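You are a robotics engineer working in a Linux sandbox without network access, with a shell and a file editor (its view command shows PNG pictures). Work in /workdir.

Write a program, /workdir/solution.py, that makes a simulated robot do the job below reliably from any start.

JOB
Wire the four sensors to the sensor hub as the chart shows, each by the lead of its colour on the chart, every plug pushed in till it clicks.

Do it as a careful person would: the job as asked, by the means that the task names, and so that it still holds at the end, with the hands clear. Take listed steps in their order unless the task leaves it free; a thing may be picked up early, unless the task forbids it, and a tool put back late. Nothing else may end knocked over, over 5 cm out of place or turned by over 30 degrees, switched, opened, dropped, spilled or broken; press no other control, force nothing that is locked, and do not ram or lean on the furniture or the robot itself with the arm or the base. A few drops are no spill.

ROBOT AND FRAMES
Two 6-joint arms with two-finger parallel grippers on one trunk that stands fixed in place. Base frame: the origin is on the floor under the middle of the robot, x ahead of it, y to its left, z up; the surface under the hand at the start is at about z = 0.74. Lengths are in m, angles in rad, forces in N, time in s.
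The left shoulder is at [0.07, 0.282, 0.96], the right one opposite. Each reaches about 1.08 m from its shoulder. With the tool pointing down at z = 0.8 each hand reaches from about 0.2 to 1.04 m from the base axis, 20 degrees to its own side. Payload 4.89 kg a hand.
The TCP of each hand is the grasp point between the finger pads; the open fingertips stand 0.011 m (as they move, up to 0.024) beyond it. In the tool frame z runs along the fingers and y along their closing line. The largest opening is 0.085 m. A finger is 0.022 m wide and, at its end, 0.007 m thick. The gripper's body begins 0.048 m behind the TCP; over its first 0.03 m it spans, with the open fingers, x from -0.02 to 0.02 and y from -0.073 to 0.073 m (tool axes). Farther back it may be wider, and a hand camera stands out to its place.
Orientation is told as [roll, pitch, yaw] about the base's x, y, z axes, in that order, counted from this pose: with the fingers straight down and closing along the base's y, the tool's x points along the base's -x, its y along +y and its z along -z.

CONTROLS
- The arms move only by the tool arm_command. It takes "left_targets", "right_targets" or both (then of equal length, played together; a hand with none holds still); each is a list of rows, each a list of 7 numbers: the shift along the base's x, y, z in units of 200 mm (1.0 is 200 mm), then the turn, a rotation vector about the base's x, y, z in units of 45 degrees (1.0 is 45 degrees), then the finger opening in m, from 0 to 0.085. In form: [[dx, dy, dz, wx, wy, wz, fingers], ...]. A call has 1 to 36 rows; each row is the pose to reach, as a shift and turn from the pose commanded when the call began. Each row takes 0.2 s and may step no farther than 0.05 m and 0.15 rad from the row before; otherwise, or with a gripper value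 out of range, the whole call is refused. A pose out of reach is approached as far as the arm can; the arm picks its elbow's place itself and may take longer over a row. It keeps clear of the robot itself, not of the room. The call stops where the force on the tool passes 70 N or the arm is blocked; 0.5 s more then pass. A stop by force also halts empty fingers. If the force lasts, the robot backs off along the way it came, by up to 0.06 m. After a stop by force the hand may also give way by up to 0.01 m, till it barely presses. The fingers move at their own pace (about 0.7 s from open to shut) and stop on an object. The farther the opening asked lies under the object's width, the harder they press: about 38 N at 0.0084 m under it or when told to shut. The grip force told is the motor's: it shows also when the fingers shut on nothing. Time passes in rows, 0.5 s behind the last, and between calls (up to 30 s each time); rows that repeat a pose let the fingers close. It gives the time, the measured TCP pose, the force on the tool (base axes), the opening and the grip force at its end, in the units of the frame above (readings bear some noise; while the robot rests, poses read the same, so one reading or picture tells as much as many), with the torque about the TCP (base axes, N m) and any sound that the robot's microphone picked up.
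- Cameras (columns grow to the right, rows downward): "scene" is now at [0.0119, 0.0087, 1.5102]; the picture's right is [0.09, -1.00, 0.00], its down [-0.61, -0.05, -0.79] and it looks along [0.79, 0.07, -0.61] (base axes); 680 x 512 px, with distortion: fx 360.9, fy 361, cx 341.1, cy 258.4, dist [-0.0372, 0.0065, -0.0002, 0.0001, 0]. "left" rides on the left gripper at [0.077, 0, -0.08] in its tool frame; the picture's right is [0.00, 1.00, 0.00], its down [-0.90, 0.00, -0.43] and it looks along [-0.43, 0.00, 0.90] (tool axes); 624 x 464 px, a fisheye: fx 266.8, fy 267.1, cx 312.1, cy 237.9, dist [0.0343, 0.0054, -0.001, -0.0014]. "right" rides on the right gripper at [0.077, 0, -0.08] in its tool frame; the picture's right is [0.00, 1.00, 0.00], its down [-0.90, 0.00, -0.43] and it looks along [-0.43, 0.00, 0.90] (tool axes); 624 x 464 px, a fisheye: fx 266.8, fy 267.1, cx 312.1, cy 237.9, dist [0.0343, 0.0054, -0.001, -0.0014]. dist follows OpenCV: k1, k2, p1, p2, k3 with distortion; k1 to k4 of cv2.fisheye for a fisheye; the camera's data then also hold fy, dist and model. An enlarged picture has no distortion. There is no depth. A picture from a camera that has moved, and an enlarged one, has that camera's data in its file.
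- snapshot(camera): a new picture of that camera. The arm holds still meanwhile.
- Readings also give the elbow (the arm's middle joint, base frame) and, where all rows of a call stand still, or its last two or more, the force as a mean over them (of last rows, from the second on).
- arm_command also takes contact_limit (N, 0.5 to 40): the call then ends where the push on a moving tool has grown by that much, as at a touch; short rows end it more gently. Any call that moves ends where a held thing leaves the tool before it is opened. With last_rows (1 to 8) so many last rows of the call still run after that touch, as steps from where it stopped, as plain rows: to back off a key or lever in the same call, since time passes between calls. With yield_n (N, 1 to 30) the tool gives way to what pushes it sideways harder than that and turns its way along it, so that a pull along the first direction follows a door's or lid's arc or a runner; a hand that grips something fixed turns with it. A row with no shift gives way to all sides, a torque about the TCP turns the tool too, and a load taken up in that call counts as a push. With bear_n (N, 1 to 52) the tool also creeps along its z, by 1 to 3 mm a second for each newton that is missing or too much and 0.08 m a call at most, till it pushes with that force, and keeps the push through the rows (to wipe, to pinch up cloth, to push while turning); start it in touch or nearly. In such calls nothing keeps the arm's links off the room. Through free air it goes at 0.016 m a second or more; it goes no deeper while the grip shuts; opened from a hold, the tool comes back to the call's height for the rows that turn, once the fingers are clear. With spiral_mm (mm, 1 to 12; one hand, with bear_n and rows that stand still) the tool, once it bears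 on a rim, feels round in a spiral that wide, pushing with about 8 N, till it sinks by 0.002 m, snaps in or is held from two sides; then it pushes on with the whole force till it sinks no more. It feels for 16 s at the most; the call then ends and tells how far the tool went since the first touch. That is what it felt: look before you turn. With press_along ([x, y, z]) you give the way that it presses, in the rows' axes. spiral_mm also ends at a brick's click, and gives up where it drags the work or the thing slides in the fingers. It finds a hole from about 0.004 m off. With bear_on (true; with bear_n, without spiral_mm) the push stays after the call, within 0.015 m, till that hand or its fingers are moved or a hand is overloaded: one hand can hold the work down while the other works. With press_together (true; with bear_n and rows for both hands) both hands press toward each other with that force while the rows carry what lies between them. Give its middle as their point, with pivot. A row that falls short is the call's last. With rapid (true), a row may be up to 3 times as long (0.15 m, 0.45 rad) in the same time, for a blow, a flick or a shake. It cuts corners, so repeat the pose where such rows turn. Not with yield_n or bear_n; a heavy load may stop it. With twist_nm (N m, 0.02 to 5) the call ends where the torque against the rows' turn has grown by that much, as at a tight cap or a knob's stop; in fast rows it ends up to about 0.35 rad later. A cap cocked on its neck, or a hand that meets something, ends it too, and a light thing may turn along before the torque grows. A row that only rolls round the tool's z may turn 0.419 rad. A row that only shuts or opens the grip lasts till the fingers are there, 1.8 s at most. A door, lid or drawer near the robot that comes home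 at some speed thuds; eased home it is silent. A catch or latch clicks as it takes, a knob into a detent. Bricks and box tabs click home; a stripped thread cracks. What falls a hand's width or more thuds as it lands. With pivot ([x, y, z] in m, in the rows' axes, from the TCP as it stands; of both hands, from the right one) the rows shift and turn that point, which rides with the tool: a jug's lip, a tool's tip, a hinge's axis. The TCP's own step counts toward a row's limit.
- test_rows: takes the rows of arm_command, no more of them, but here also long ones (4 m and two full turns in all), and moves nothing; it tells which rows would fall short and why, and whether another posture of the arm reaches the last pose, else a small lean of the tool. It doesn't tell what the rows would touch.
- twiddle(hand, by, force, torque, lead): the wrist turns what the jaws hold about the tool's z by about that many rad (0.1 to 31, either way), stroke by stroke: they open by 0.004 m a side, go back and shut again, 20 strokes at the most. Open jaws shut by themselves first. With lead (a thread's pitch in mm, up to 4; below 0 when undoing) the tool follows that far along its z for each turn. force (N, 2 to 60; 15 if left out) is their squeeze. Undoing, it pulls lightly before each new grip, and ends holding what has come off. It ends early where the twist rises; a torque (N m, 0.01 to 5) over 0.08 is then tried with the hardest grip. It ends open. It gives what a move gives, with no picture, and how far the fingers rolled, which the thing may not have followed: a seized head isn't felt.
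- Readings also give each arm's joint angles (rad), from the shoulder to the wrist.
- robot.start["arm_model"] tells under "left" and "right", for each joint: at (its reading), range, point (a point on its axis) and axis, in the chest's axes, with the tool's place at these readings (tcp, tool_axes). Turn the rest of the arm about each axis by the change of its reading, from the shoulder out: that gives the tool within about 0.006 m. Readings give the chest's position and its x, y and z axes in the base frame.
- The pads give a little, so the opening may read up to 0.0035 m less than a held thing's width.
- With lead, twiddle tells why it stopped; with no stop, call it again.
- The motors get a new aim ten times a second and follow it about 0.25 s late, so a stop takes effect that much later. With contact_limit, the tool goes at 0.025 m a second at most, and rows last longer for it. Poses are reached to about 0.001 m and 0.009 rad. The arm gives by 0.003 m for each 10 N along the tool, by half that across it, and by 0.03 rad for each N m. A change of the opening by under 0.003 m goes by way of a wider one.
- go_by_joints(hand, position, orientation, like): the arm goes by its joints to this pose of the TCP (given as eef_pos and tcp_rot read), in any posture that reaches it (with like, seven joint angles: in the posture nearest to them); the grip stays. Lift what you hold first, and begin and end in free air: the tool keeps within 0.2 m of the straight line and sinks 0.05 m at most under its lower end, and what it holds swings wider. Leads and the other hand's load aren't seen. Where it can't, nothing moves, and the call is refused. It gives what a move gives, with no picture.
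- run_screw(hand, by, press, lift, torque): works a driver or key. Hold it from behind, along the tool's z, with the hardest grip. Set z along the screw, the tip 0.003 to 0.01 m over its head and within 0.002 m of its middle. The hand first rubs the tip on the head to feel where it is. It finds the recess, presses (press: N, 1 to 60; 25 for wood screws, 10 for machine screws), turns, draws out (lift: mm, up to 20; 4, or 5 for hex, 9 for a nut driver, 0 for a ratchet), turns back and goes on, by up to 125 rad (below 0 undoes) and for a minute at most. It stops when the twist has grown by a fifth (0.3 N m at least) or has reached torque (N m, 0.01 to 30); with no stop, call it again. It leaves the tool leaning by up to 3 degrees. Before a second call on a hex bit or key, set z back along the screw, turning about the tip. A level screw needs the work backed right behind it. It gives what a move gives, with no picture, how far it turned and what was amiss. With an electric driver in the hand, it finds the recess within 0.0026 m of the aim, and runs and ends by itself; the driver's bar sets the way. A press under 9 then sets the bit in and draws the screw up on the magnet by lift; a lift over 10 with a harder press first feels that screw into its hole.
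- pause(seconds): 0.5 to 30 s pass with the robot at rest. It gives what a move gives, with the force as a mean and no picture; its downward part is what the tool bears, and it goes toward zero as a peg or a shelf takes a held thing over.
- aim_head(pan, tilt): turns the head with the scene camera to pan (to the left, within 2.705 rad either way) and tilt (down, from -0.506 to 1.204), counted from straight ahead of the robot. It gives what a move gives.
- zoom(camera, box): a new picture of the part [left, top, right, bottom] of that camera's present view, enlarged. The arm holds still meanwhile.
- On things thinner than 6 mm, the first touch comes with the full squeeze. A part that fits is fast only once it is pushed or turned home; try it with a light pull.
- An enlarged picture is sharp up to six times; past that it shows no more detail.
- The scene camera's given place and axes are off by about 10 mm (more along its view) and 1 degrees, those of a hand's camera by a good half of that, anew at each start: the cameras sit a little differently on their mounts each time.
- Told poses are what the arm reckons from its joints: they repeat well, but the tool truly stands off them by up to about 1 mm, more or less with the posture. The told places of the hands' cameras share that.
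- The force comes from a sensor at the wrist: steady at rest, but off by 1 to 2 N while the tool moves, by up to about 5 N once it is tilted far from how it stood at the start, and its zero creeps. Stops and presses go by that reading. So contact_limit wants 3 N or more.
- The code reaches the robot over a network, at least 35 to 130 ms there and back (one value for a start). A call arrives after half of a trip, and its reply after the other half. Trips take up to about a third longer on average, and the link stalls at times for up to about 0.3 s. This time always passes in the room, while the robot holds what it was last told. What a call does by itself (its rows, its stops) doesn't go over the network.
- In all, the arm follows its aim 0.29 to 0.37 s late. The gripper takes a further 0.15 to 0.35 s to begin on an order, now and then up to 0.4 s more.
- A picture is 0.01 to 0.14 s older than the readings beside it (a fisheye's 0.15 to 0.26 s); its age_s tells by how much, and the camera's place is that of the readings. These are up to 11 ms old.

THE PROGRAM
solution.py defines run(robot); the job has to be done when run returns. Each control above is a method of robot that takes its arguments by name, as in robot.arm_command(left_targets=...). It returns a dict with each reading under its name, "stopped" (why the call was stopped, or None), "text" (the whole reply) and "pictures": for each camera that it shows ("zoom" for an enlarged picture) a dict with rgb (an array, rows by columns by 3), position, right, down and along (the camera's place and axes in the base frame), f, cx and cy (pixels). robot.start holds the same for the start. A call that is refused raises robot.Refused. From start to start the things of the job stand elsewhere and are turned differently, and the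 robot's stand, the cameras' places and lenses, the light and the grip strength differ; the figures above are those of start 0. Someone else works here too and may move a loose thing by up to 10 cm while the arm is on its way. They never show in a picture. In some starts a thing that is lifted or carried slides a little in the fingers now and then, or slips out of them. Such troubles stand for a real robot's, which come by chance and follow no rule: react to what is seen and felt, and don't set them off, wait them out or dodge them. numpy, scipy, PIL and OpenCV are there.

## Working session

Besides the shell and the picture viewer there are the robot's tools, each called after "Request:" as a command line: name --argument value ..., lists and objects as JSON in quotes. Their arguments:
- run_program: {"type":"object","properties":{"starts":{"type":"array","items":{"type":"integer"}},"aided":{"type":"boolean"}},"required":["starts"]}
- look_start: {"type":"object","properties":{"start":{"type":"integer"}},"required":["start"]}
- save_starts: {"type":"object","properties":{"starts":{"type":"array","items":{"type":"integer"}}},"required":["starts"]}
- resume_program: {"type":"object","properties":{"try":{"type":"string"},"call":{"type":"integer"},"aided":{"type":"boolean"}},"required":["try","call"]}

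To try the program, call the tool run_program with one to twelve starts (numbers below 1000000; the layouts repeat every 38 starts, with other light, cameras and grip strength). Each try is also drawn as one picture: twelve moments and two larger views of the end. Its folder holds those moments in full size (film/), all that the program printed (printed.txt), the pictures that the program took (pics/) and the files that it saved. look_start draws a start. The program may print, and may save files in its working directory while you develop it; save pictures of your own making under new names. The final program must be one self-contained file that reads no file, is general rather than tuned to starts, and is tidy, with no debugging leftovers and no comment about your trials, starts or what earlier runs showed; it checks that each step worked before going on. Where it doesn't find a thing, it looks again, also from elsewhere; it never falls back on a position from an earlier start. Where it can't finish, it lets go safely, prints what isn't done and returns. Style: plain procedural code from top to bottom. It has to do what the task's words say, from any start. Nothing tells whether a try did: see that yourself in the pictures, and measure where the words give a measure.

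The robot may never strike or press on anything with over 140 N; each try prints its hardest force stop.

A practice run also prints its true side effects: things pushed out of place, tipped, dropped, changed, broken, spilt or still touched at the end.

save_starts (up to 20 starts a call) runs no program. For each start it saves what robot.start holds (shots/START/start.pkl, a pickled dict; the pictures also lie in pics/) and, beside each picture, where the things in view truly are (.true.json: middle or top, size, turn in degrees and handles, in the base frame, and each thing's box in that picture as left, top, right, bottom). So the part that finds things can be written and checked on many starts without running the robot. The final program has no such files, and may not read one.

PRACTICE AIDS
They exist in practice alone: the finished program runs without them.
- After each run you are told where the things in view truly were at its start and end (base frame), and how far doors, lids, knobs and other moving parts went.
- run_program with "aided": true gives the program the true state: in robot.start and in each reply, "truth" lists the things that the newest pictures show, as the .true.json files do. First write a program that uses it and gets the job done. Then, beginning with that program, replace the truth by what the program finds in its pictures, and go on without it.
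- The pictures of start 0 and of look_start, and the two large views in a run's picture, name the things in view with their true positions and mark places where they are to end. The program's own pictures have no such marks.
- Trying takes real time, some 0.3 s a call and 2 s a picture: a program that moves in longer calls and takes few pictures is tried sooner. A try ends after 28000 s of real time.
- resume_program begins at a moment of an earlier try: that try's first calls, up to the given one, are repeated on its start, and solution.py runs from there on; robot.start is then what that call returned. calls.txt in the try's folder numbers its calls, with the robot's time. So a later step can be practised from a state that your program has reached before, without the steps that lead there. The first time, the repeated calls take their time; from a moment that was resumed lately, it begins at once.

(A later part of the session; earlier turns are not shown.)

View /workdir/v/m0.png

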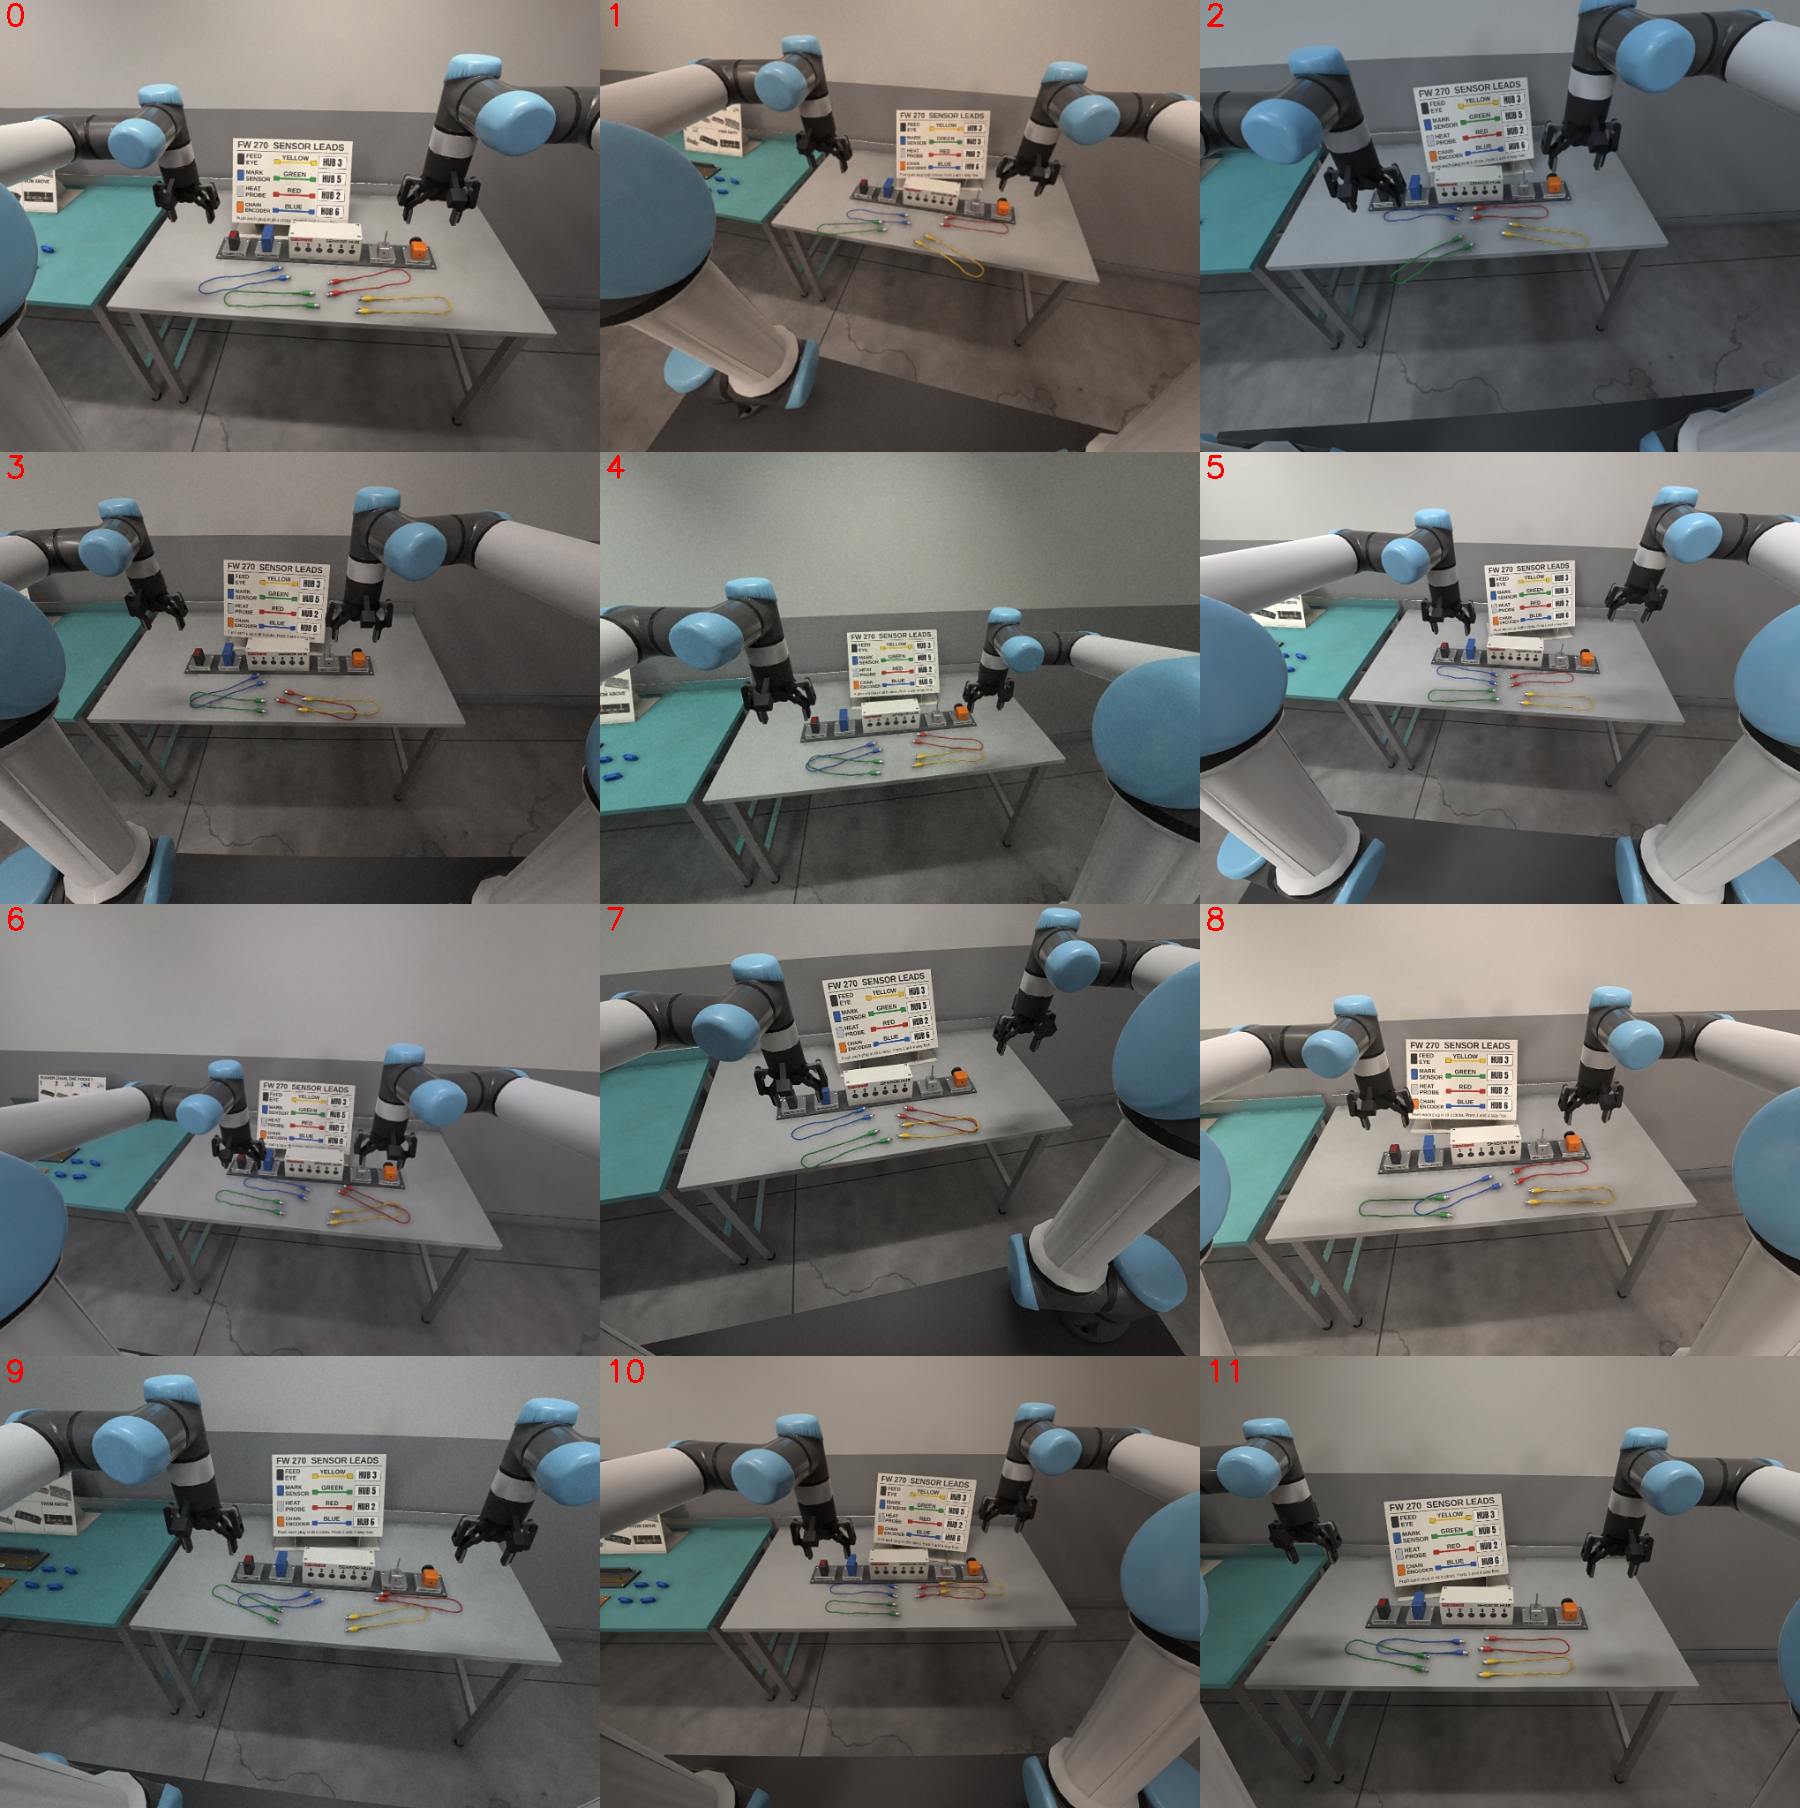

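View /workdir/v/m12.png

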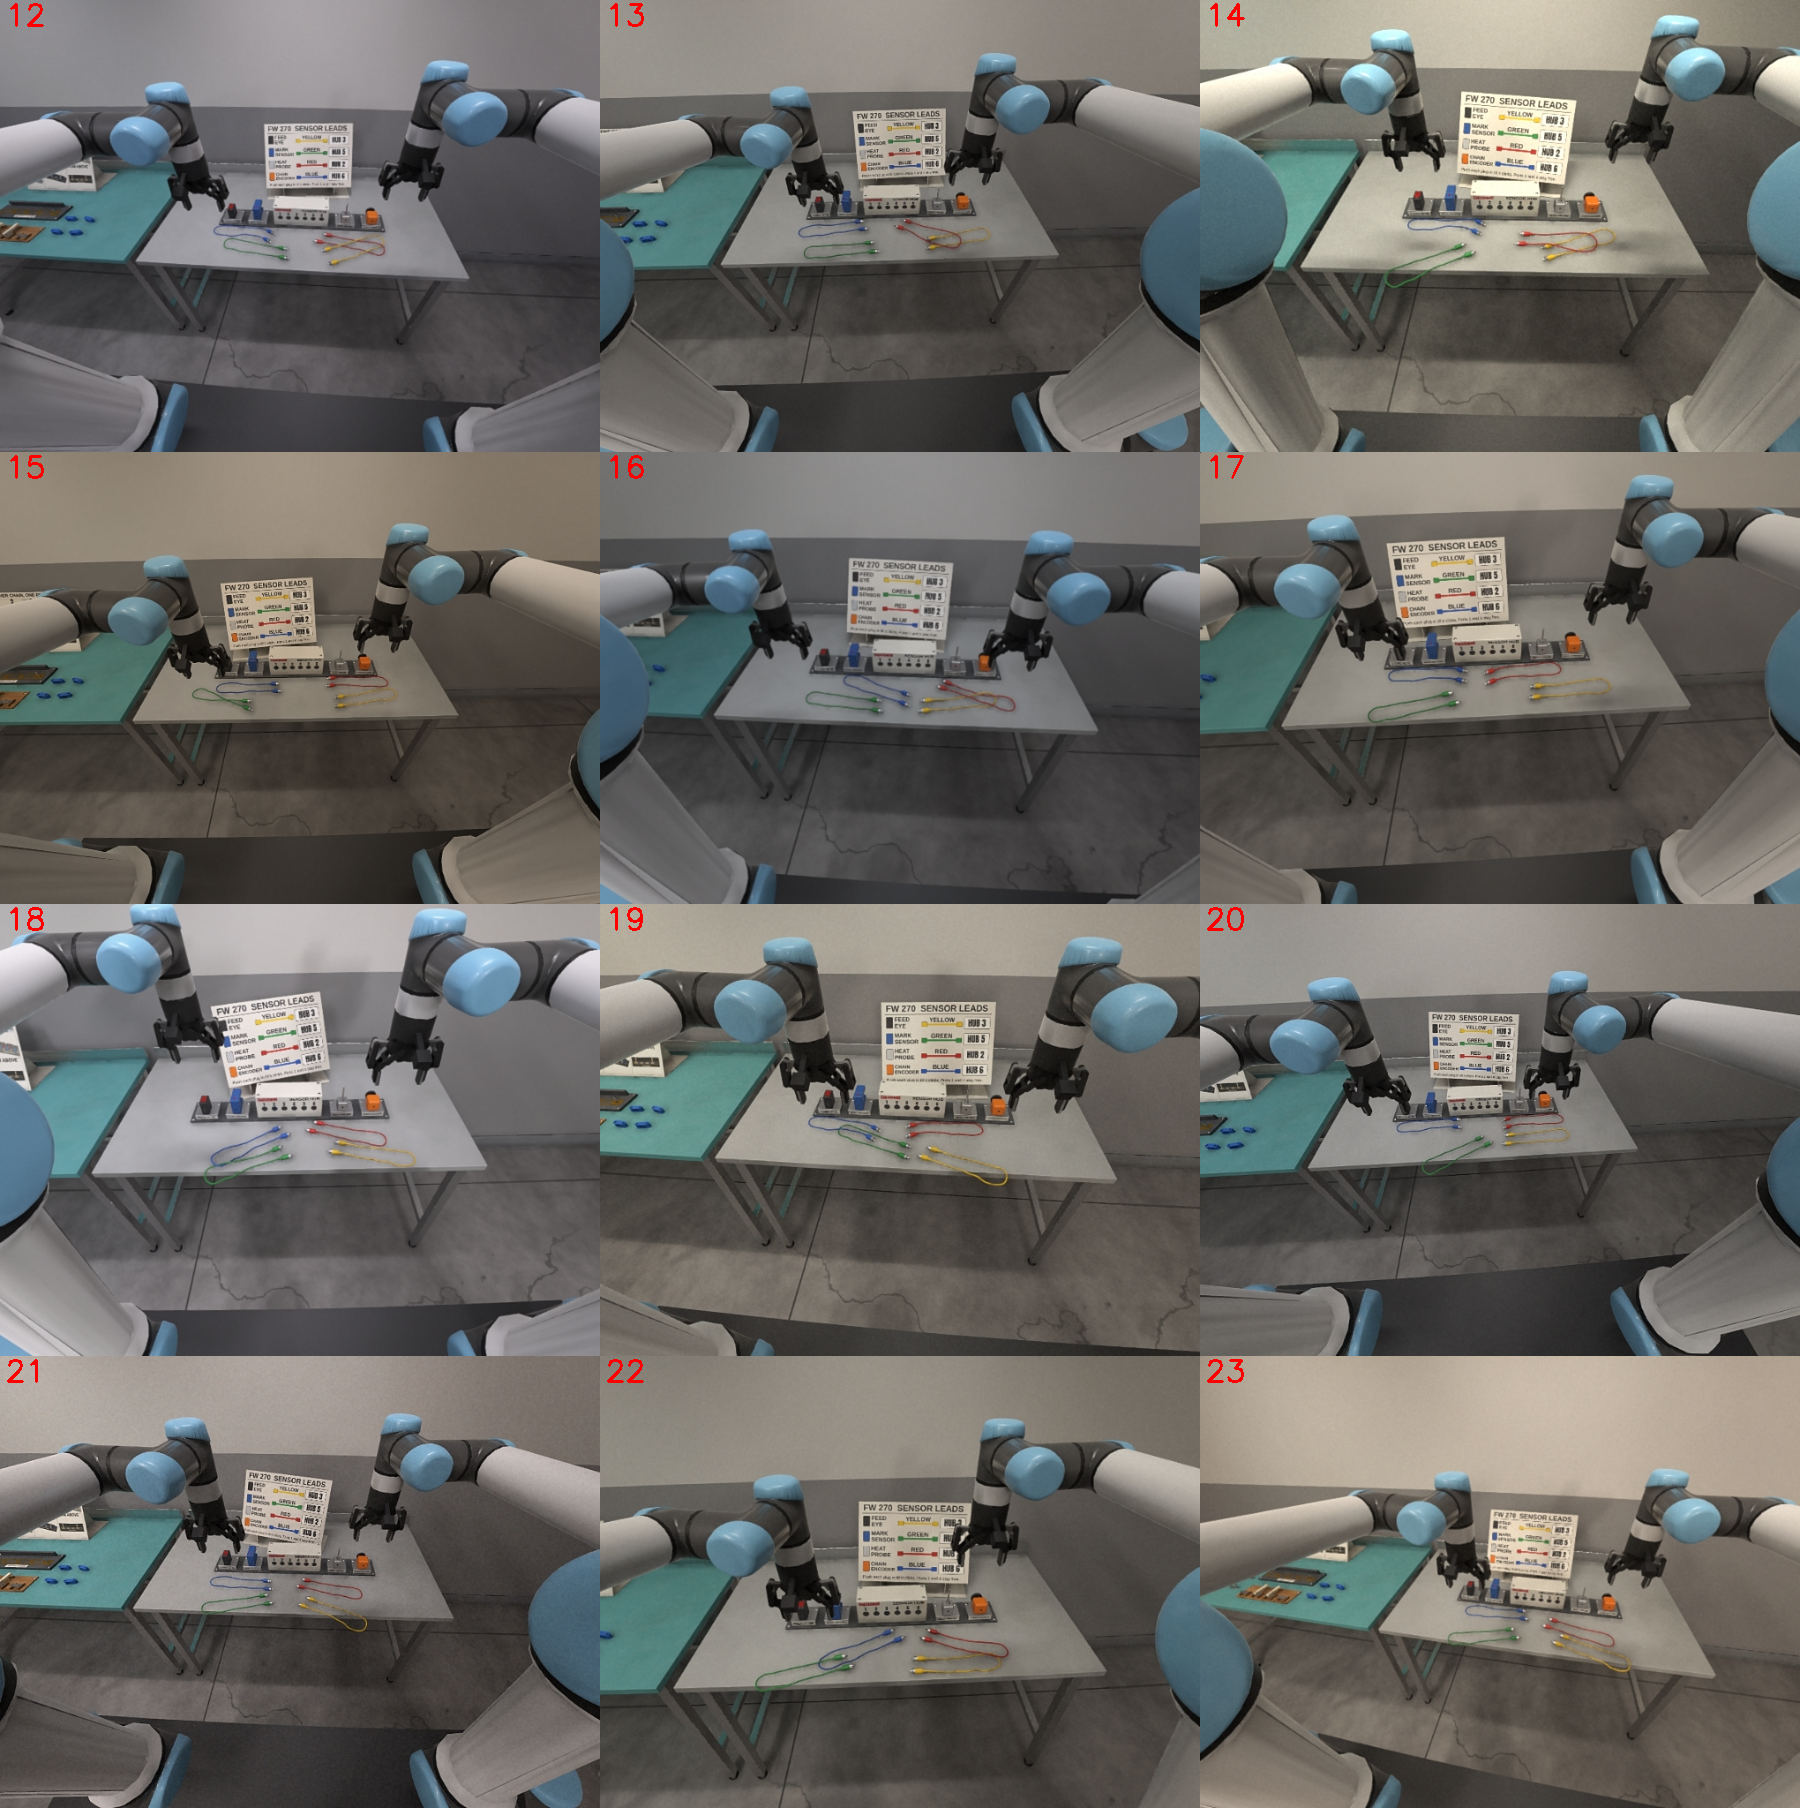

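View /workdir/v/m24.png

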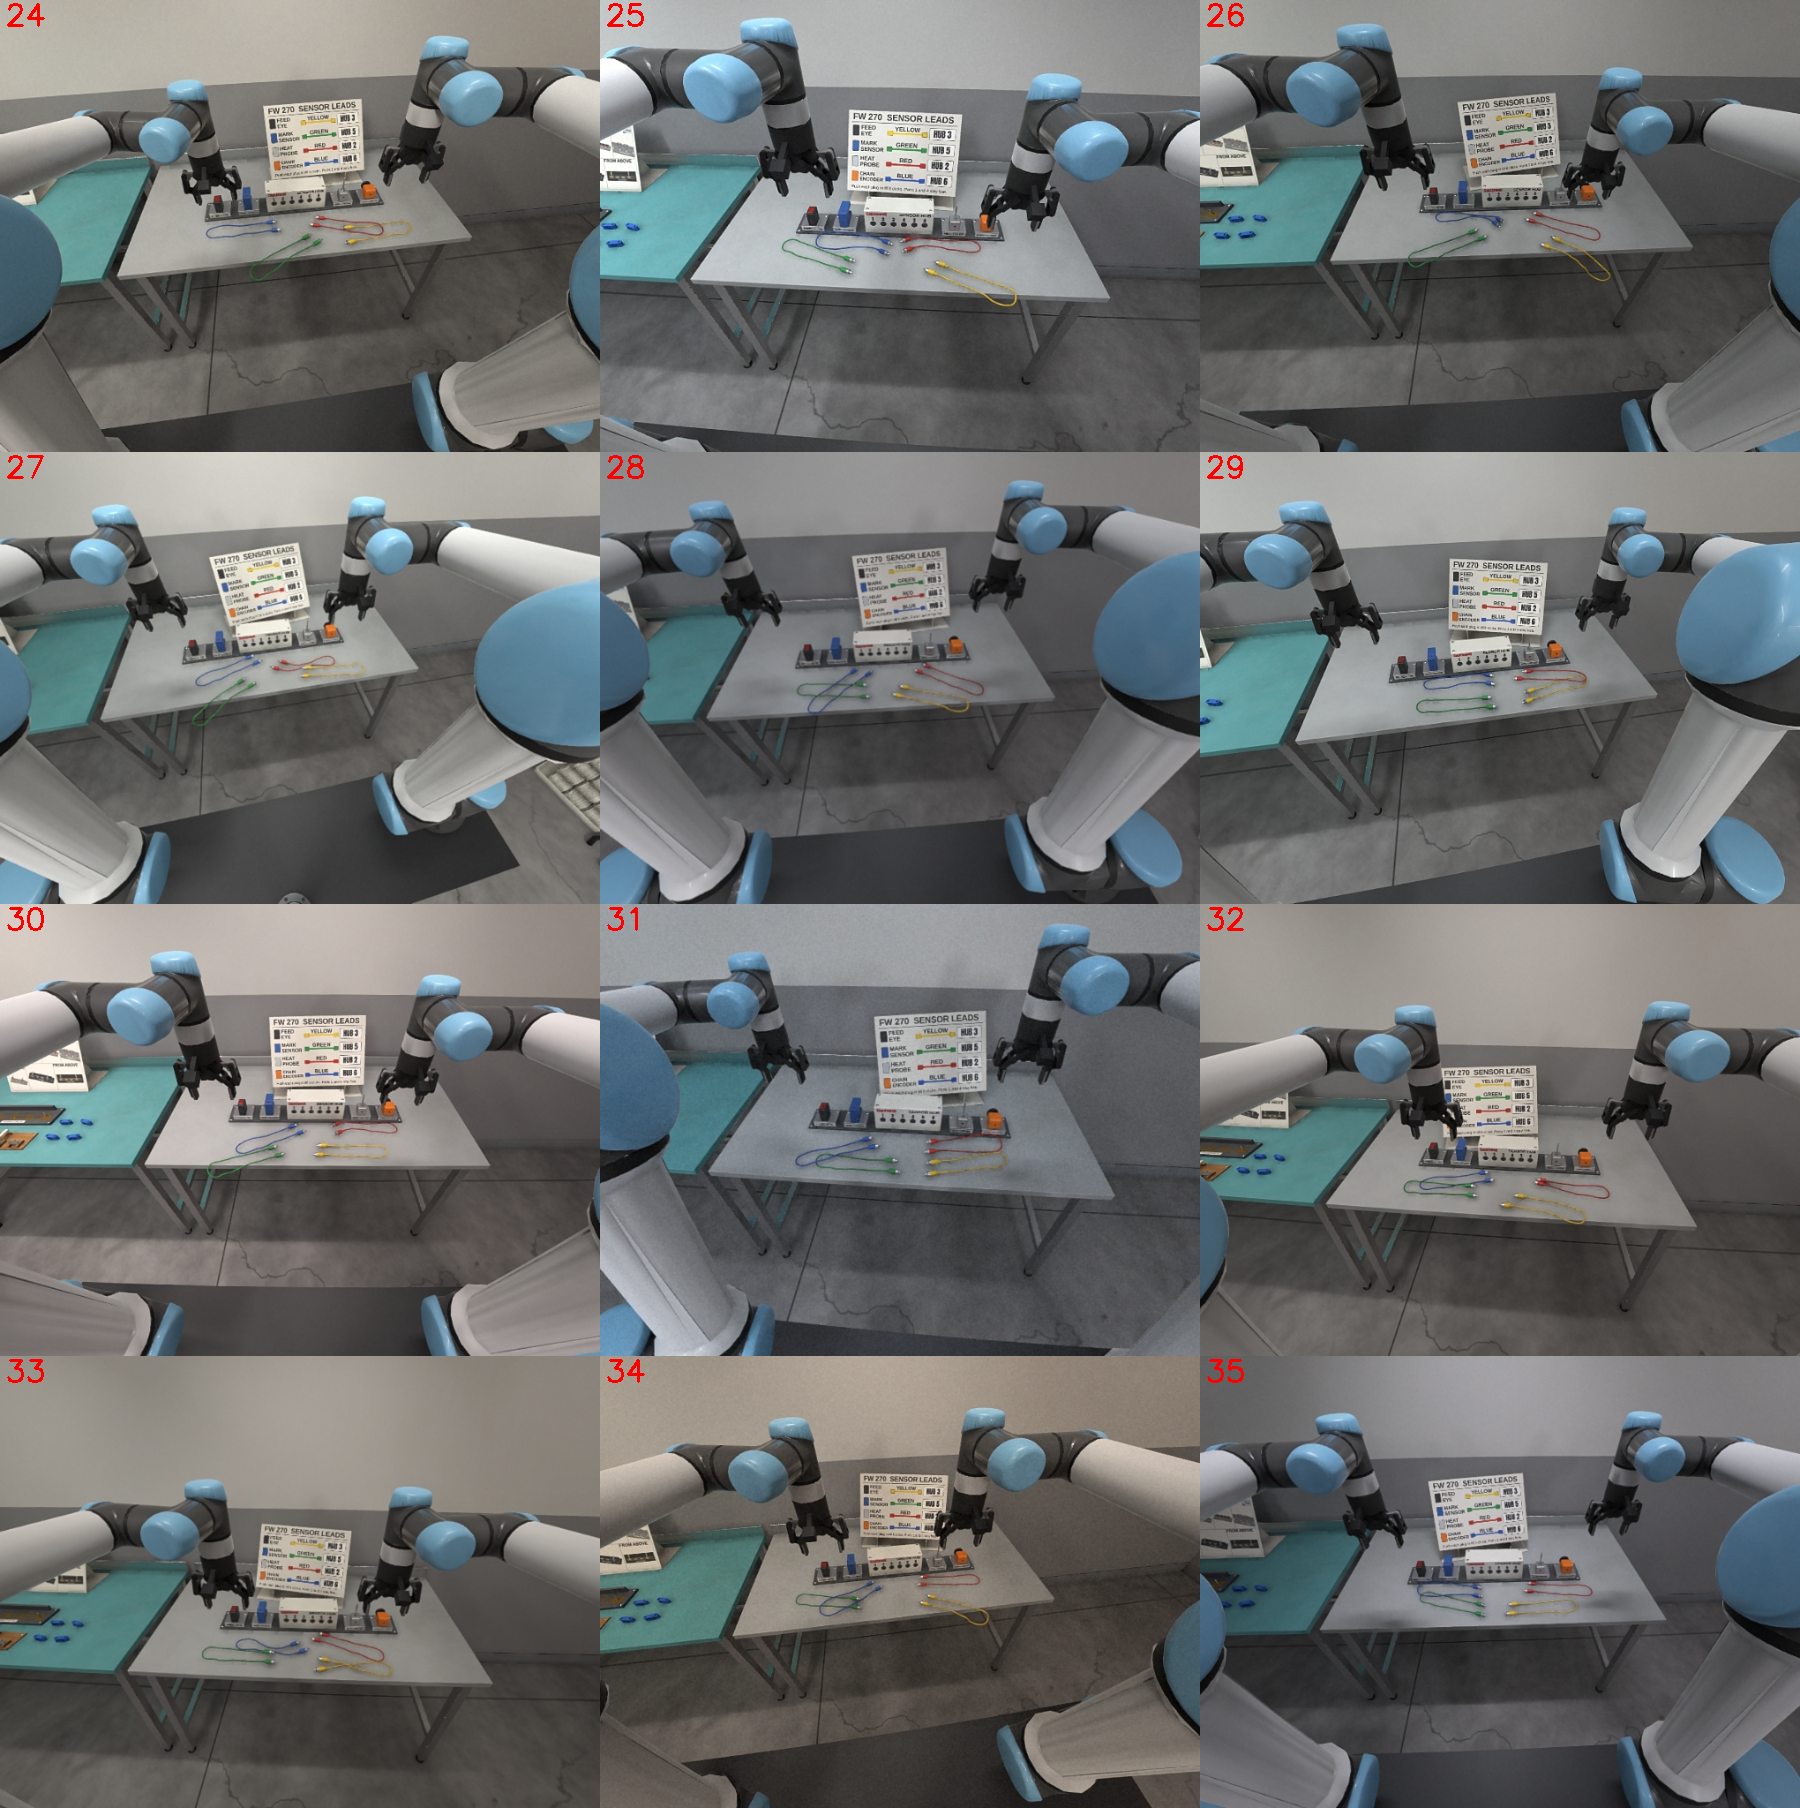

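```bash
cd /workdir; python3 -c "
import json,pickle,numpy as np
for i in range(38):
    t=json.load(open(f'shots/{i}/pics/000_scene.true.json'))['things']
    s=pickle.load(open(f'shots/{i}/start.pkl','rb'))
    print(i,' '.join(f\"{x['name'][0]}({x['centre'][0]:.2f},{x['centre'][1]:.2f},{x['centre'][2]:.3f},{x['yaw']:.0f},{x['tilt']})\" for x in t if 'plug' in x['name']), set(x['name'] for x in t if 'plug' not in x['name'] and 'lead' not in x['name']) or '')
for i in range(0,38,3):
    s=pickle.load(open(f'shots/{i}/start.pkl','rb'))
    print(i,s['left_eef_pos'],s['right_eef_pos'],s['chest position'],[(c,p['f'],p['rgb'].shape,p['model']) for c,p in s['pictures'].items()], s['pictures']['scene']['position'])
"
cat > solution.py <<'E'
import numpy as np
def run(robot):
    r=robot.zoom(camera='scene',box=[245,245,375,305])
    print({k:v for k,v in r['pictures']['zoom'].items() if k!='rgb'}, r['pictures']['zoom']['rgb'].shape)
    robot.zoom(camera='scene',box=[315,245,425,305])
    robot.zoom(camera='scene',box=[400,245,510,305])
    robot.zoom(camera='scene',box=[255,150,405,260])
    robot.zoom(camera='scene',box=[300,290,420,360])
    r=robot.zoom(camera='left',box=[110,170,230,280])
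    print({k:v for k,v in r['pictures']['zoom'].items() if k!='rgb'}, r['pictures']['zoom']['rgb'].shape)
    r=robot.arm_command(left_targets=[[0,0,-0.1,0,0,0,0.04]])
    print(r['text'], r.keys(), r['pictures'].keys())
    r=robot.test_rows(left_targets=[[0,0,-0.1,0,0,0,0.04]])
    print(r)
    print(dir(robot))
E
```

```text
0 y(0.61,-0.12,0.748,24,90) y(0.66,-0.13,0.748,6,90) g(0.62,0.03,0.748,179,90) g(0.67,0.05,0.748,3,90) r(0.67,-0.03,0.748,19,90) r(0.72,-0.03,0.748,19,90) b(0.72,0.13,0.748,-166,90) b(0.76,0.15,0.748,18,90) 
1 y(0.65,0.10,0.748,-22,90) y(0.69,0.07,0.748,-22,90) g(0.69,0.27,0.748,-163,90) g(0.73,0.30,0.748,-164,90) r(0.78,0.02,0.748,5,90) r(0.82,0.01,0.748,5,90) b(0.75,0.18,0.748,-176,90) b(0.80,0.20,0.748,4,90) 
2 y(0.70,-0.07,0.748,3,90) y(0.74,-0.10,0.748,-16,90) g(0.65,0.06,0.748,-156,90) g(0.69,0.10,0.748,-151,90) r(0.78,0.04,0.748,-175,90) r(0.83,0.03,0.748,7,90) b(0.79,0.11,0.748,153,90) b(0.84,0.10,0.748,-26,90) 
3 y(0.62,0.00,0.748,-20,90) y(0.67,-0.02,0.748,-165,90) g(0.61,0.15,0.748,174,90) g(0.66,0.16,0.748,176,90) r(0.66,0.08,0.748,-10,90) r(0.70,0.05,0.748,161,90) b(0.75,0.16,0.748,22,90) b(0.78,0.19,0.748,33,90) 
4 y(0.67,-0.17,0.748,-175,90) y(0.71,-0.19,0.748,3,90) g(0.66,-0.01,0.748,177,90) g(0.71,-0.03,0.748,171,90) r(0.79,-0.19,0.748,162,90) r(0.83,-0.22,0.748,164,90) b(0.76,-0.03,0.748,-167,90) b(0.80,-0.01,0.748,-167,90) 
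5 y(0.61,-0.05,0.748,19,90) y(0.66,-0.07,0.748,1,90) g(0.62,0.07,0.748,-176,90) g(0.66,0.09,0.748,-176,90) r(0.70,-0.01,0.748,-155,90) r(0.75,-0.00,0.748,27,90) b(0.70,0.08,0.748,162,90) b(0.75,0.08,0.748,-18,90) 
6 y(0.61,-0.04,0.748,15,90) y(0.65,-0.05,0.748,9,90) g(0.63,0.16,0.748,171,90) g(0.68,0.17,0.748,171,90) r(0.75,-0.07,0.748,-28,90) r(0.78,-0.09,0.748,-27,90) b(0.71,0.08,0.748,157,90) b(0.76,0.08,0.748,-23,90) 
7 y(0.64,-0.15,0.748,-14,90) y(0.68,-0.17,0.748,-152,88) g(0.63,-0.09,0.748,7,90) g(0.67,-0.05,0.748,14,90) r(0.73,-0.16,0.748,155,90) r(0.76,-0.20,0.748,156,90) b(0.75,-0.04,0.748,-171,90) b(0.79,-0.02,0.748,17,90) 
8 y(0.63,-0.18,0.748,15,90) y(0.67,-0.20,0.748,-3,90) g(0.60,0.09,0.748,172,90) g(0.67,0.10,0.748,-102,89) r(0.72,-0.15,0.748,-154,90) r(0.77,-0.14,0.748,26,90) b(0.70,-0.07,0.748,-162,90) b(0.74,-0.05,0.748,18,90) 
9 y(0.63,-0.06,0.748,24,90) y(0.68,-0.06,0.748,17,90) g(0.64,0.19,0.748,156,90) g(0.69,0.19,0.748,156,90) r(0.77,-0.15,0.748,177,90) r(0.79,-0.16,0.748,178,90) b(0.74,0.06,0.748,-147,90) b(0.77,0.10,0.748,34,90) 
10 y(0.74,-0.17,0.748,15,90) y(0.79,-0.18,0.748,15,90) g(0.63,0.02,0.748,175,90) g(0.68,0.03,0.748,174,90) r(0.72,-0.09,0.748,-172,90) r(0.77,-0.09,0.748,10,90) b(0.73,0.03,0.748,157,90) b(0.78,0.02,0.748,-23,90) 
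11 y(0.61,0.02,0.748,19,90) y(0.66,0.01,0.748,5,90) g(0.63,0.21,0.748,164,90) g(0.68,0.21,0.748,-171,90) r(0.71,0.02,0.748,0,90) r(0.75,0.00,0.748,0,90) b(0.69,0.09,0.748,178,90) b(0.74,0.11,0.748,-1,90) 
12 y(0.61,-0.09,0.748,24,90) y(0.68,-0.06,0.748,-134,89) g(0.63,0.11,0.748,169,90) g(0.68,0.12,0.748,169,90) r(0.72,-0.03,0.748,-8,90) r(0.76,-0.07,0.748,-12,90) b(0.72,0.19,0.748,151,90) b(0.77,0.18,0.748,-29,90) 
13 y(0.62,-0.15,0.748,13,90) y(0.67,-0.15,0.748,12,90) g(0.61,0.07,0.748,-177,90) g(0.66,0.09,0.748,-178,90) r(0.74,-0.03,0.748,-25,90) r(0.77,-0.07,0.748,154,90) b(0.73,0.12,0.748,-174,90) b(0.78,0.14,0.748,6,90) 
14 y(0.63,-0.14,0.748,-161,90) y(0.67,-0.14,0.748,22,90) g(0.64,0.11,0.748,-152,90) g(0.67,0.15,0.748,-152,90) r(0.68,-0.06,0.748,-2,90) r(0.73,-0.07,0.748,-1,90) b(0.73,0.10,0.748,148,90) b(0.78,0.09,0.748,-32,90) 
15 y(0.63,-0.17,0.748,25,90) y(0.68,-0.18,0.748,11,90) g(0.62,0.20,0.749,-88,92) g(0.66,0.21,0.748,-4,90) r(0.74,-0.15,0.748,-173,90) r(0.79,-0.16,0.748,9,90) b(0.71,0.09,0.748,175,90) b(0.76,0.10,0.748,-1,90) 
16 y(0.68,-0.03,0.748,11,90) y(0.73,-0.04,0.748,8,90) g(0.67,0.13,0.748,172,90) g(0.72,0.14,0.748,172,90) r(0.79,-0.09,0.748,-29,88) r(0.82,-0.12,0.748,-28,90) b(0.71,0.04,0.748,156,90) b(0.76,0.04,0.748,-24,90) 
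17 y(0.64,-0.15,0.748,23,90) y(0.68,-0.16,0.748,5,90) g(0.63,0.12,0.748,-169,90) g(0.67,0.14,0.748,-169,90) r(0.71,-0.01,0.748,-157,90) r(0.76,-0.00,0.748,24,90) b(0.73,0.10,0.748,160,90) b(0.78,0.10,0.748,-20,90) 
18 y(0.64,-0.10,0.748,1,90) y(0.68,-0.13,0.748,-13,90) g(0.62,0.06,0.748,-162,90) g(0.66,0.09,0.748,-152,90) r(0.74,-0.03,0.748,-15,90) r(0.78,-0.06,0.748,-15,90) b(0.72,0.07,0.748,-155,90) b(0.76,0.10,0.748,-151,90) 
19 y(0.67,0.00,0.748,-20,90) y(0.71,-0.03,0.748,-20,90) g(0.67,0.07,0.748,157,90) g(0.72,0.07,0.748,157,90) r(0.77,0.04,0.748,-157,90) r(0.82,0.05,0.748,24,90) b(0.75,0.19,0.748,147,90) b(0.80,0.17,0.748,-33,90) 
20 y(0.63,-0.07,0.748,22,90) y(0.68,-0.09,0.748,4,90) g(0.64,0.00,0.748,-152,90) g(0.67,0.04,0.748,-152,90) r(0.73,-0.08,0.748,-162,90) r(0.78,-0.08,0.748,19,90) b(0.74,0.13,0.748,171,90) b(0.79,0.14,0.748,-9,90) 
21 y(0.61,0.01,0.748,-25,89) y(0.65,-0.03,0.748,-24,90) g(0.62,0.15,0.748,-168,90) g(0.66,0.17,0.748,-169,90) r(0.72,0.02,0.748,-10,90) r(0.76,-0.01,0.748,-10,90) b(0.70,0.16,0.748,175,90) b(0.75,0.17,0.748,-5,90) 
22 y(0.60,-0.07,0.748,-1,90) y(0.65,-0.08,0.748,-1,90) g(0.63,0.14,0.748,-165,90) g(0.67,0.17,0.748,-81,88) r(0.73,-0.11,0.748,157,90) r(0.76,-0.14,0.748,155,90) b(0.73,-0.02,0.748,-156,90) b(0.77,0.01,0.748,25,90) 
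23 y(0.62,-0.09,0.748,-18,90) y(0.66,-0.12,0.748,-18,90) g(0.62,0.07,0.748,-165,90) g(0.66,0.10,0.748,-165,90) r(0.70,-0.05,0.748,-11,90) r(0.74,-0.08,0.748,-11,90) b(0.73,0.05,0.748,-180,90) b(0.78,0.06,0.748,1,90) 
24 y(0.66,-0.28,0.748,7,90) y(0.73,-0.28,0.748,178,90) g(0.68,-0.15,0.748,-151,90) g(0.71,-0.12,0.748,-151,90) r(0.77,-0.16,0.748,-18,90) r(0.80,-0.19,0.748,-17,90) b(0.76,-0.01,0.748,179,90) b(0.81,0.01,0.748,-1,90) 
25 y(0.64,-0.06,0.748,-25,90) y(0.68,-0.10,0.748,-25,90) g(0.64,0.21,0.748,159,90) g(0.68,0.21,0.748,158,90) r(0.74,0.01,0.748,-153,90) r(0.79,0.02,0.748,28,90) b(0.72,0.10,0.748,152,90) b(0.77,0.09,0.748,-27,90) 
26 y(0.65,-0.20,0.748,-27,91) y(0.68,-0.25,0.748,-36,90) g(0.70,0.02,0.748,-154,90) g(0.73,0.06,0.748,-154,90) r(0.78,-0.17,0.748,-23,90) r(0.82,-0.20,0.748,-23,90) b(0.77,-0.03,0.748,132,90) b(0.79,-0.05,0.748,-46,90) 
27 y(0.63,-0.19,0.748,149,90) y(0.67,-0.21,0.748,-6,90) g(0.62,0.04,0.748,-148,90) g(0.65,0.07,0.748,-145,90) r(0.69,-0.07,0.748,145,90) r(0.72,-0.11,0.748,-32,90) b(0.75,-0.00,0.748,-161,90) b(0.78,0.03,0.748,19,90) 
28 y(0.62,-0.04,0.748,-20,90) y(0.66,-0.07,0.748,-20,90) g(0.63,0.08,0.748,-7,90) g(0.69,0.09,0.748,-9,90) r(0.74,-0.14,0.748,-31,90) r(0.77,-0.18,0.748,-31,90) b(0.75,0.06,0.748,-141,90) b(0.77,0.12,0.748,25,89) 
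29 y(0.67,-0.24,0.748,-165,90) y(0.72,-0.26,0.748,-166,90) g(0.66,-0.10,0.748,174,90) g(0.71,-0.09,0.748,173,90) r(0.79,-0.23,0.748,173,90) r(0.83,-0.28,0.748,178,90) b(0.78,-0.12,0.748,158,90) b(0.83,-0.12,0.748,-21,90) 
30 y(0.62,-0.06,0.748,18,90) y(0.67,-0.07,0.748,0,90) g(0.62,0.09,0.748,-160,90) g(0.66,0.12,0.748,-160,90) r(0.74,-0.14,0.748,-153,90) r(0.79,-0.14,0.748,27,90) b(0.74,0.01,0.748,-155,90) b(0.77,0.04,0.748,25,90) 
31 y(0.62,-0.04,0.748,26,90) y(0.67,-0.04,0.748,15,90) g(0.62,0.08,0.748,177,90) g(0.66,0.10,0.748,-180,90) r(0.71,-0.04,0.748,14,90) r(0.76,-0.04,0.748,14,90) b(0.72,0.16,0.748,18,90) b(0.76,0.19,0.748,23,90) 
32 y(0.67,0.04,0.748,178,90) y(0.71,-0.00,0.748,176,90) g(0.70,0.17,0.748,178,90) g(0.75,0.19,0.748,-171,89) r(0.78,-0.08,0.748,-15,90) r(0.80,-0.09,0.748,-6,90) b(0.78,0.12,0.748,-168,90) b(0.82,0.14,0.748,13,90) 
33 y(0.61,-0.05,0.749,-3,92) y(0.66,-0.06,0.748,166,90) g(0.64,0.14,0.748,177,90) g(0.68,0.15,0.748,177,90) r(0.75,-0.03,0.748,145,90) r(0.79,-0.07,0.748,-17,90) b(0.69,0.02,0.748,-154,90) b(0.73,0.05,0.748,26,90) 
34 y(0.62,-0.19,0.748,-30,89) y(0.66,-0.23,0.748,-29,90) g(0.64,0.08,0.748,165,90) g(0.69,0.09,0.748,163,90) r(0.73,-0.20,0.748,-4,90) r(0.78,-0.23,0.748,-4,90) b(0.74,-0.02,0.748,-152,90) b(0.77,0.02,0.748,28,90) 
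35 y(0.62,-0.06,0.748,22,90) y(0.67,-0.07,0.748,3,90) g(0.62,0.06,0.748,160,90) g(0.67,0.06,0.748,159,90) r(0.74,-0.14,0.748,-4,90) r(0.78,-0.16,0.748,-5,90) b(0.72,0.07,0.748,166,90) b(0.77,0.07,0.748,-14,90) 
36 y(0.60,-0.11,0.748,20,90) y(0.65,-0.13,0.748,1,90) g(0.61,-0.03,0.748,172,90) g(0.66,-0.01,0.748,172,90) r(0.74,-0.13,0.748,-156,90) r(0.77,-0.12,0.748,18,90) b(0.74,0.13,0.748,-180,90) b(0.79,0.14,0.748,0,90) 
37 y(0.63,-0.01,0.748,-167,90) y(0.68,-0.01,0.748,-167,90) g(0.62,0.09,0.748,160,90) g(0.67,0.10,0.748,160,90) r(0.74,-0.15,0.748,-90,89) r(0.78,-0.18,0.748,-15,90) b(0.75,0.11,0.748,10,90) b(0.80,0.14,0.748,-179,90) 
0 [0.6197, 0.3248, 1.0516] [0.5668, -0.2114, 1.1144] [0.0, -0.0001, 0.96] [('scene', 360.9, (512, 680, 3), 'radial'), ('right', 266.8, (464, 624, 3), 'fisheye'), ('left', 266.8, (464, 624, 3), 'fisheye')] [0.0119 0.0087 1.5102]
3 [0.6396, 0.381, 1.0777] [0.5474, -0.1206, 1.1115] [-0.0, -0.0001, 0.96] [('scene', 322.3, (512, 680, 3), 'radial'), ('right', 266.8, (464, 624, 3), 'fisheye'), ('left', 266.8, (464, 624, 3), 'fisheye')] [0.0063 0.0015 1.4989]
6 [0.5524, 0.241, 1.0304] [0.5432, -0.1377, 1.082] [-0.0, -0.0001, 0.9601] [('scene', 298.4, (512, 680, 3), 'radial'), ('right', 266.8, (464, 624, 3), 'fisheye'), ('left', 266.8, (464, 624, 3), 'fisheye')] [0.0139 0.0119 1.5157]
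9 [0.4935, 0.2651, 1.1299] [0.5612, -0.2974, 1.0925] [-0.0001, -0.0001, 0.96] [('scene', 364.4, (512, 680, 3), 'radial'), ('right', 266.8, (464, 624, 3), 'fisheye'), ('left', 266.8, (464, 624, 3), 'fisheye')] [0.0076 0.0116 1.5023]
12 [0.5193, 0.2945, 1.0807] [0.5512, -0.2397, 1.1175] [0.0001, -0.0, 0.9599] [('scene', 277.2, (512, 680, 3), 'radial'), ('right', 266.8, (464, 624, 3), 'fisheye'), ('left', 266.8, (464, 624, 3), 'fisheye')] [0.0069 0.0059 1.5003]
15 [0.5007, 0.2524, 1.0542] [0.5489, -0.2288, 1.097] [0.0001, -0.0001, 0.96] [('scene', 271.4, (512, 680, 3), 'radial'), ('right', 266.8, (464, 624, 3), 'fisheye'), ('left', 266.8, (464, 624, 3), 'fisheye')] [ 0.0065 -0.0034  1.4993]
18 [0.6184, 0.2539, 1.1323] [0.5225, -0.2028, 1.129] [0.0, 0.0, 0.9598] [('scene', 335.4, (512, 680, 3), 'radial'), ('right', 266.8, (464, 624, 3), 'fisheye'), ('left', 266.8, (464, 624, 3), 'fisheye')] [ 0.0054 -0.0023  1.4976]
21 [0.5101, 0.2323, 1.1076] [0.5804, -0.1926, 1.1073] [-0.0001, -0.0, 0.9599] [('scene', 274.2, (512, 680, 3), 'radial'), ('right', 266.8, (464, 624, 3), 'fisheye'), ('left', 266.8, (464, 624, 3), 'fisheye')] [0.0053 0.0032 1.4974]
24 [0.6235, 0.1472, 1.0295] [0.5339, -0.3376, 1.1089] [0.0, 0.0001, 0.96] [('scene', 314.2, (512, 680, 3), 'radial'), ('right', 266.8, (464, 624, 3), 'fisheye'), ('left', 266.8, (464, 624, 3), 'fisheye')] [ 0.0058 -0.0129  1.4995]
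27 [0.6337, 0.2436, 1.065] [0.5449, -0.2883, 1.0795] [-0.0001, -0.0001, 0.9599] [('scene', 272.0, (512, 680, 3), 'radial'), ('right', 266.8, (464, 624, 3), 'fisheye'), ('left', 266.8, (464, 624, 3), 'fisheye')] [-1.0000e-04 -1.7900e-02  1.4897e+00]
30 [0.5142, 0.2241, 1.1128] [0.5503, -0.2643, 1.0652] [-0.0002, 0.0001, 0.96] [('scene', 290.5, (512, 680, 3), 'radial'), ('right', 266.8, (464, 624, 3), 'fisheye'), ('left', 266.8, (464, 624, 3), 'fisheye')] [5.6000e-03 2.0000e-04 1.4977e+00]
33 [0.5205, 0.2079, 1.1065] [0.5258, -0.1933, 1.0963] [-0.0001, -0.0, 0.96] [('scene', 297.0, (512, 680, 3), 'radial'), ('right', 266.8, (464, 624, 3), 'fisheye'), ('left', 266.8, (464, 624, 3), 'fisheye')] [0.014  0.0059 1.5145]
36 [0.5655, 0.2026, 1.0298] [0.6011, -0.3152, 1.0319] [-0.0, -0.0001, 0.9598] [('scene', 273.3, (512, 680, 3), 'radial'), ('right', 266.8, (464, 624, 3), 'fisheye'), ('left', 266.8, (464, 624, 3), 'fisheye')] [ 0.0065 -0.0058  1.4995]
```

Request:
run_program --starts '[0]' --aided true

```text
start 0: the program ran to its end; ended at 2 s after 8 calls; force stops 0; side effects: none; picture: runs/004_start0/film.png
truly, at the start (base frame, m): yellow lead middle [0.647, -0.268, 0.743]; yellow plug middle [0.61, -0.117, 0.748], turned 24.0 degrees; yellow plug middle [0.658, -0.129, 0.748], turned 6.0 degrees; green lead middle [0.638, 0.184, 0.743]; green plug middle [0.621, 0.03, 0.748], turned 179.0 degrees; green plug middle [0.667, 0.046, 0.748], turned 3.0 degrees; red lead middle [0.739, -0.173, 0.743]; red plug middle [0.671, -0.033, 0.748], turned 19.0 degrees; red plug middle [0.72, -0.034, 0.748], turned 19.0 degrees; blue lead middle [0.7, 0.28, 0.743]; blue plug middle [0.725, 0.126, 0.748], turned -166.0 degrees; blue plug middle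 [0.763, 0.155, 0.748], turned 18.0 degrees
truly, at the end (base frame, m): yellow lead middle [0.647, -0.268, 0.743]; yellow plug middle [0.61, -0.117, 0.748], turned 24.0 degrees; yellow plug middle [0.658, -0.129, 0.748], turned 6.0 degrees; green lead middle [0.638, 0.184, 0.743]; green plug middle [0.621, 0.03, 0.748], turned 179.0 degrees; green plug middle [0.667, 0.046, 0.748], turned 3.0 degrees; red lead middle [0.739, -0.173, 0.743]; red plug middle [0.671, -0.033, 0.748], turned 19.0 degrees; red plug middle [0.72, -0.034, 0.748], turned 19.0 degrees; blue lead middle [0.7, 0.28, 0.743]; blue plug middle [0.725, 0.126, 0.748], turned -166.0 degrees; blue plug middle [0.763, 0.155, 0.748], turned 18.0 degrees
ol's z of", 'chest position', 'chest axes', 'head pan, tilt', 'truth', 'pictures']) dict_keys([])
{'stopped': None, 'text': 'every row is in reach', 'every row is in reach': '', 'truth': [{'name': 'yellow lead', 'centre': [0.647, -0.268, 0.743], 'corners': [[0.639, -0.373, 0.742], [0.681, -0.366, 0.742], [0.66, -0.152, 0.748], [0.613, -0.14, 0.748]], 'top_z': 0.748}, {'name': 'yellow plug', 'centre': [0.61, -0.117, 0.748], 'size': [0.016, 0.015, 0.05], 'yaw': 24.0, 'tilt': 90, 'foot_top_z': [0.74, 0.756]}, {'name': 'yellow plug', 'centre': [0.658, -0.129, 0.748], 'size': [0.016, 0.015, 0.05], 'yaw': 6.0, 'tilt': 90, 'foot_top_z': [0.74, 0.756]}, {'name': 'green lead', 'centre': [0.638, 0.184, 0.743], 'corners': [[0.62, 0.053, 0.748], [0.666, 0.069, 0.748], [0.656, 0.29, 0.742], [0.611, 0.285, 0.742]], 'top_z': 0.748}, {'name': 'green plug', 'centre': [0.621, 0.03, 0.748], 'size': [0.016, 0.015, 0.05], 'yaw': 179.0, 'tilt': 90, 'foot_top_z': [0.74, 0.756]}, {'name': 'green plug', 'centre': [0.667, 0.046, 0.748], 'size': [0.016, 0.015, 0.05], 'yaw': 3.0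, 'tilt': 90, 'foot_top_z': [0.74, 0.756]}, {'name': 'red lead', 'centre': [0.739, -0.173, 0.743], 'corners': [[0.749, -0.276, 0.742], [0.792, -0.26, 0.742], [0.727, -0.056, 0.748], [0.678, -0.055, 0.748]], 'top_z': 0.748}, {'name': 'red plug', 'centre': [0.671, -0.033, 0.748], 'size': [0.016, 0.015, 0.05], 'yaw': 19.0, 'tilt': 90, 'foot_top_z': [0.74, 0.756]}, {'name': 'red plug', 'centre': [0.72, -0.034, 0.748], 'size': [0.016, 0.015, 0.05], 'yaw': 19.0, 'tilt': 90, 'foot_top_z': [0.74, 0.756]}, {'name': 'blue lead', 'centre': [0.7, 0.28, 0.743], 'corners': [[0.719, 0.148, 0.748], [0.756, 0.177, 0.748], [0.682, 0.386, 0.742], [0.649, 0.373, 0.742]], 'top_z': 0.748}, {'name': 'blue plug', 'centre': [0.725, 0.126, 0.748], 'size': [0.016, 0.015, 0.05], 'yaw': -166.0, 'tilt': 90, 'foot_top_z': [0.74, 0.756]}, {'name': 'blue plug', 'centre': [0.763, 0.155, 0.748], 'size': [0.016, 0.015, 0.05], 'yaw': 18.0, 'tilt': 90, 'foot_top_z': [0.74, 0.756]}], 'pictures': {}}
['Refused', '__class__', '__delattr__', '__dict__', '__dir__', '__doc__', '__eq__', '__firstlineno__', '__format__', '__ge__', '__getattr__', '__getattribute__', '__getstate__', '__gt__', '__hash__', '__init__', '__init_subclass__', '__le__', '__lt__', '__module__', '__ne__', '__new__', '__reduce__', '__reduce_ex__', '__repr__', '__setattr__', '__sizeof__', '__static_attributes__', '__str__', '__subclasshook__', '__weakref__', '_answer', '_n', 'start']
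```

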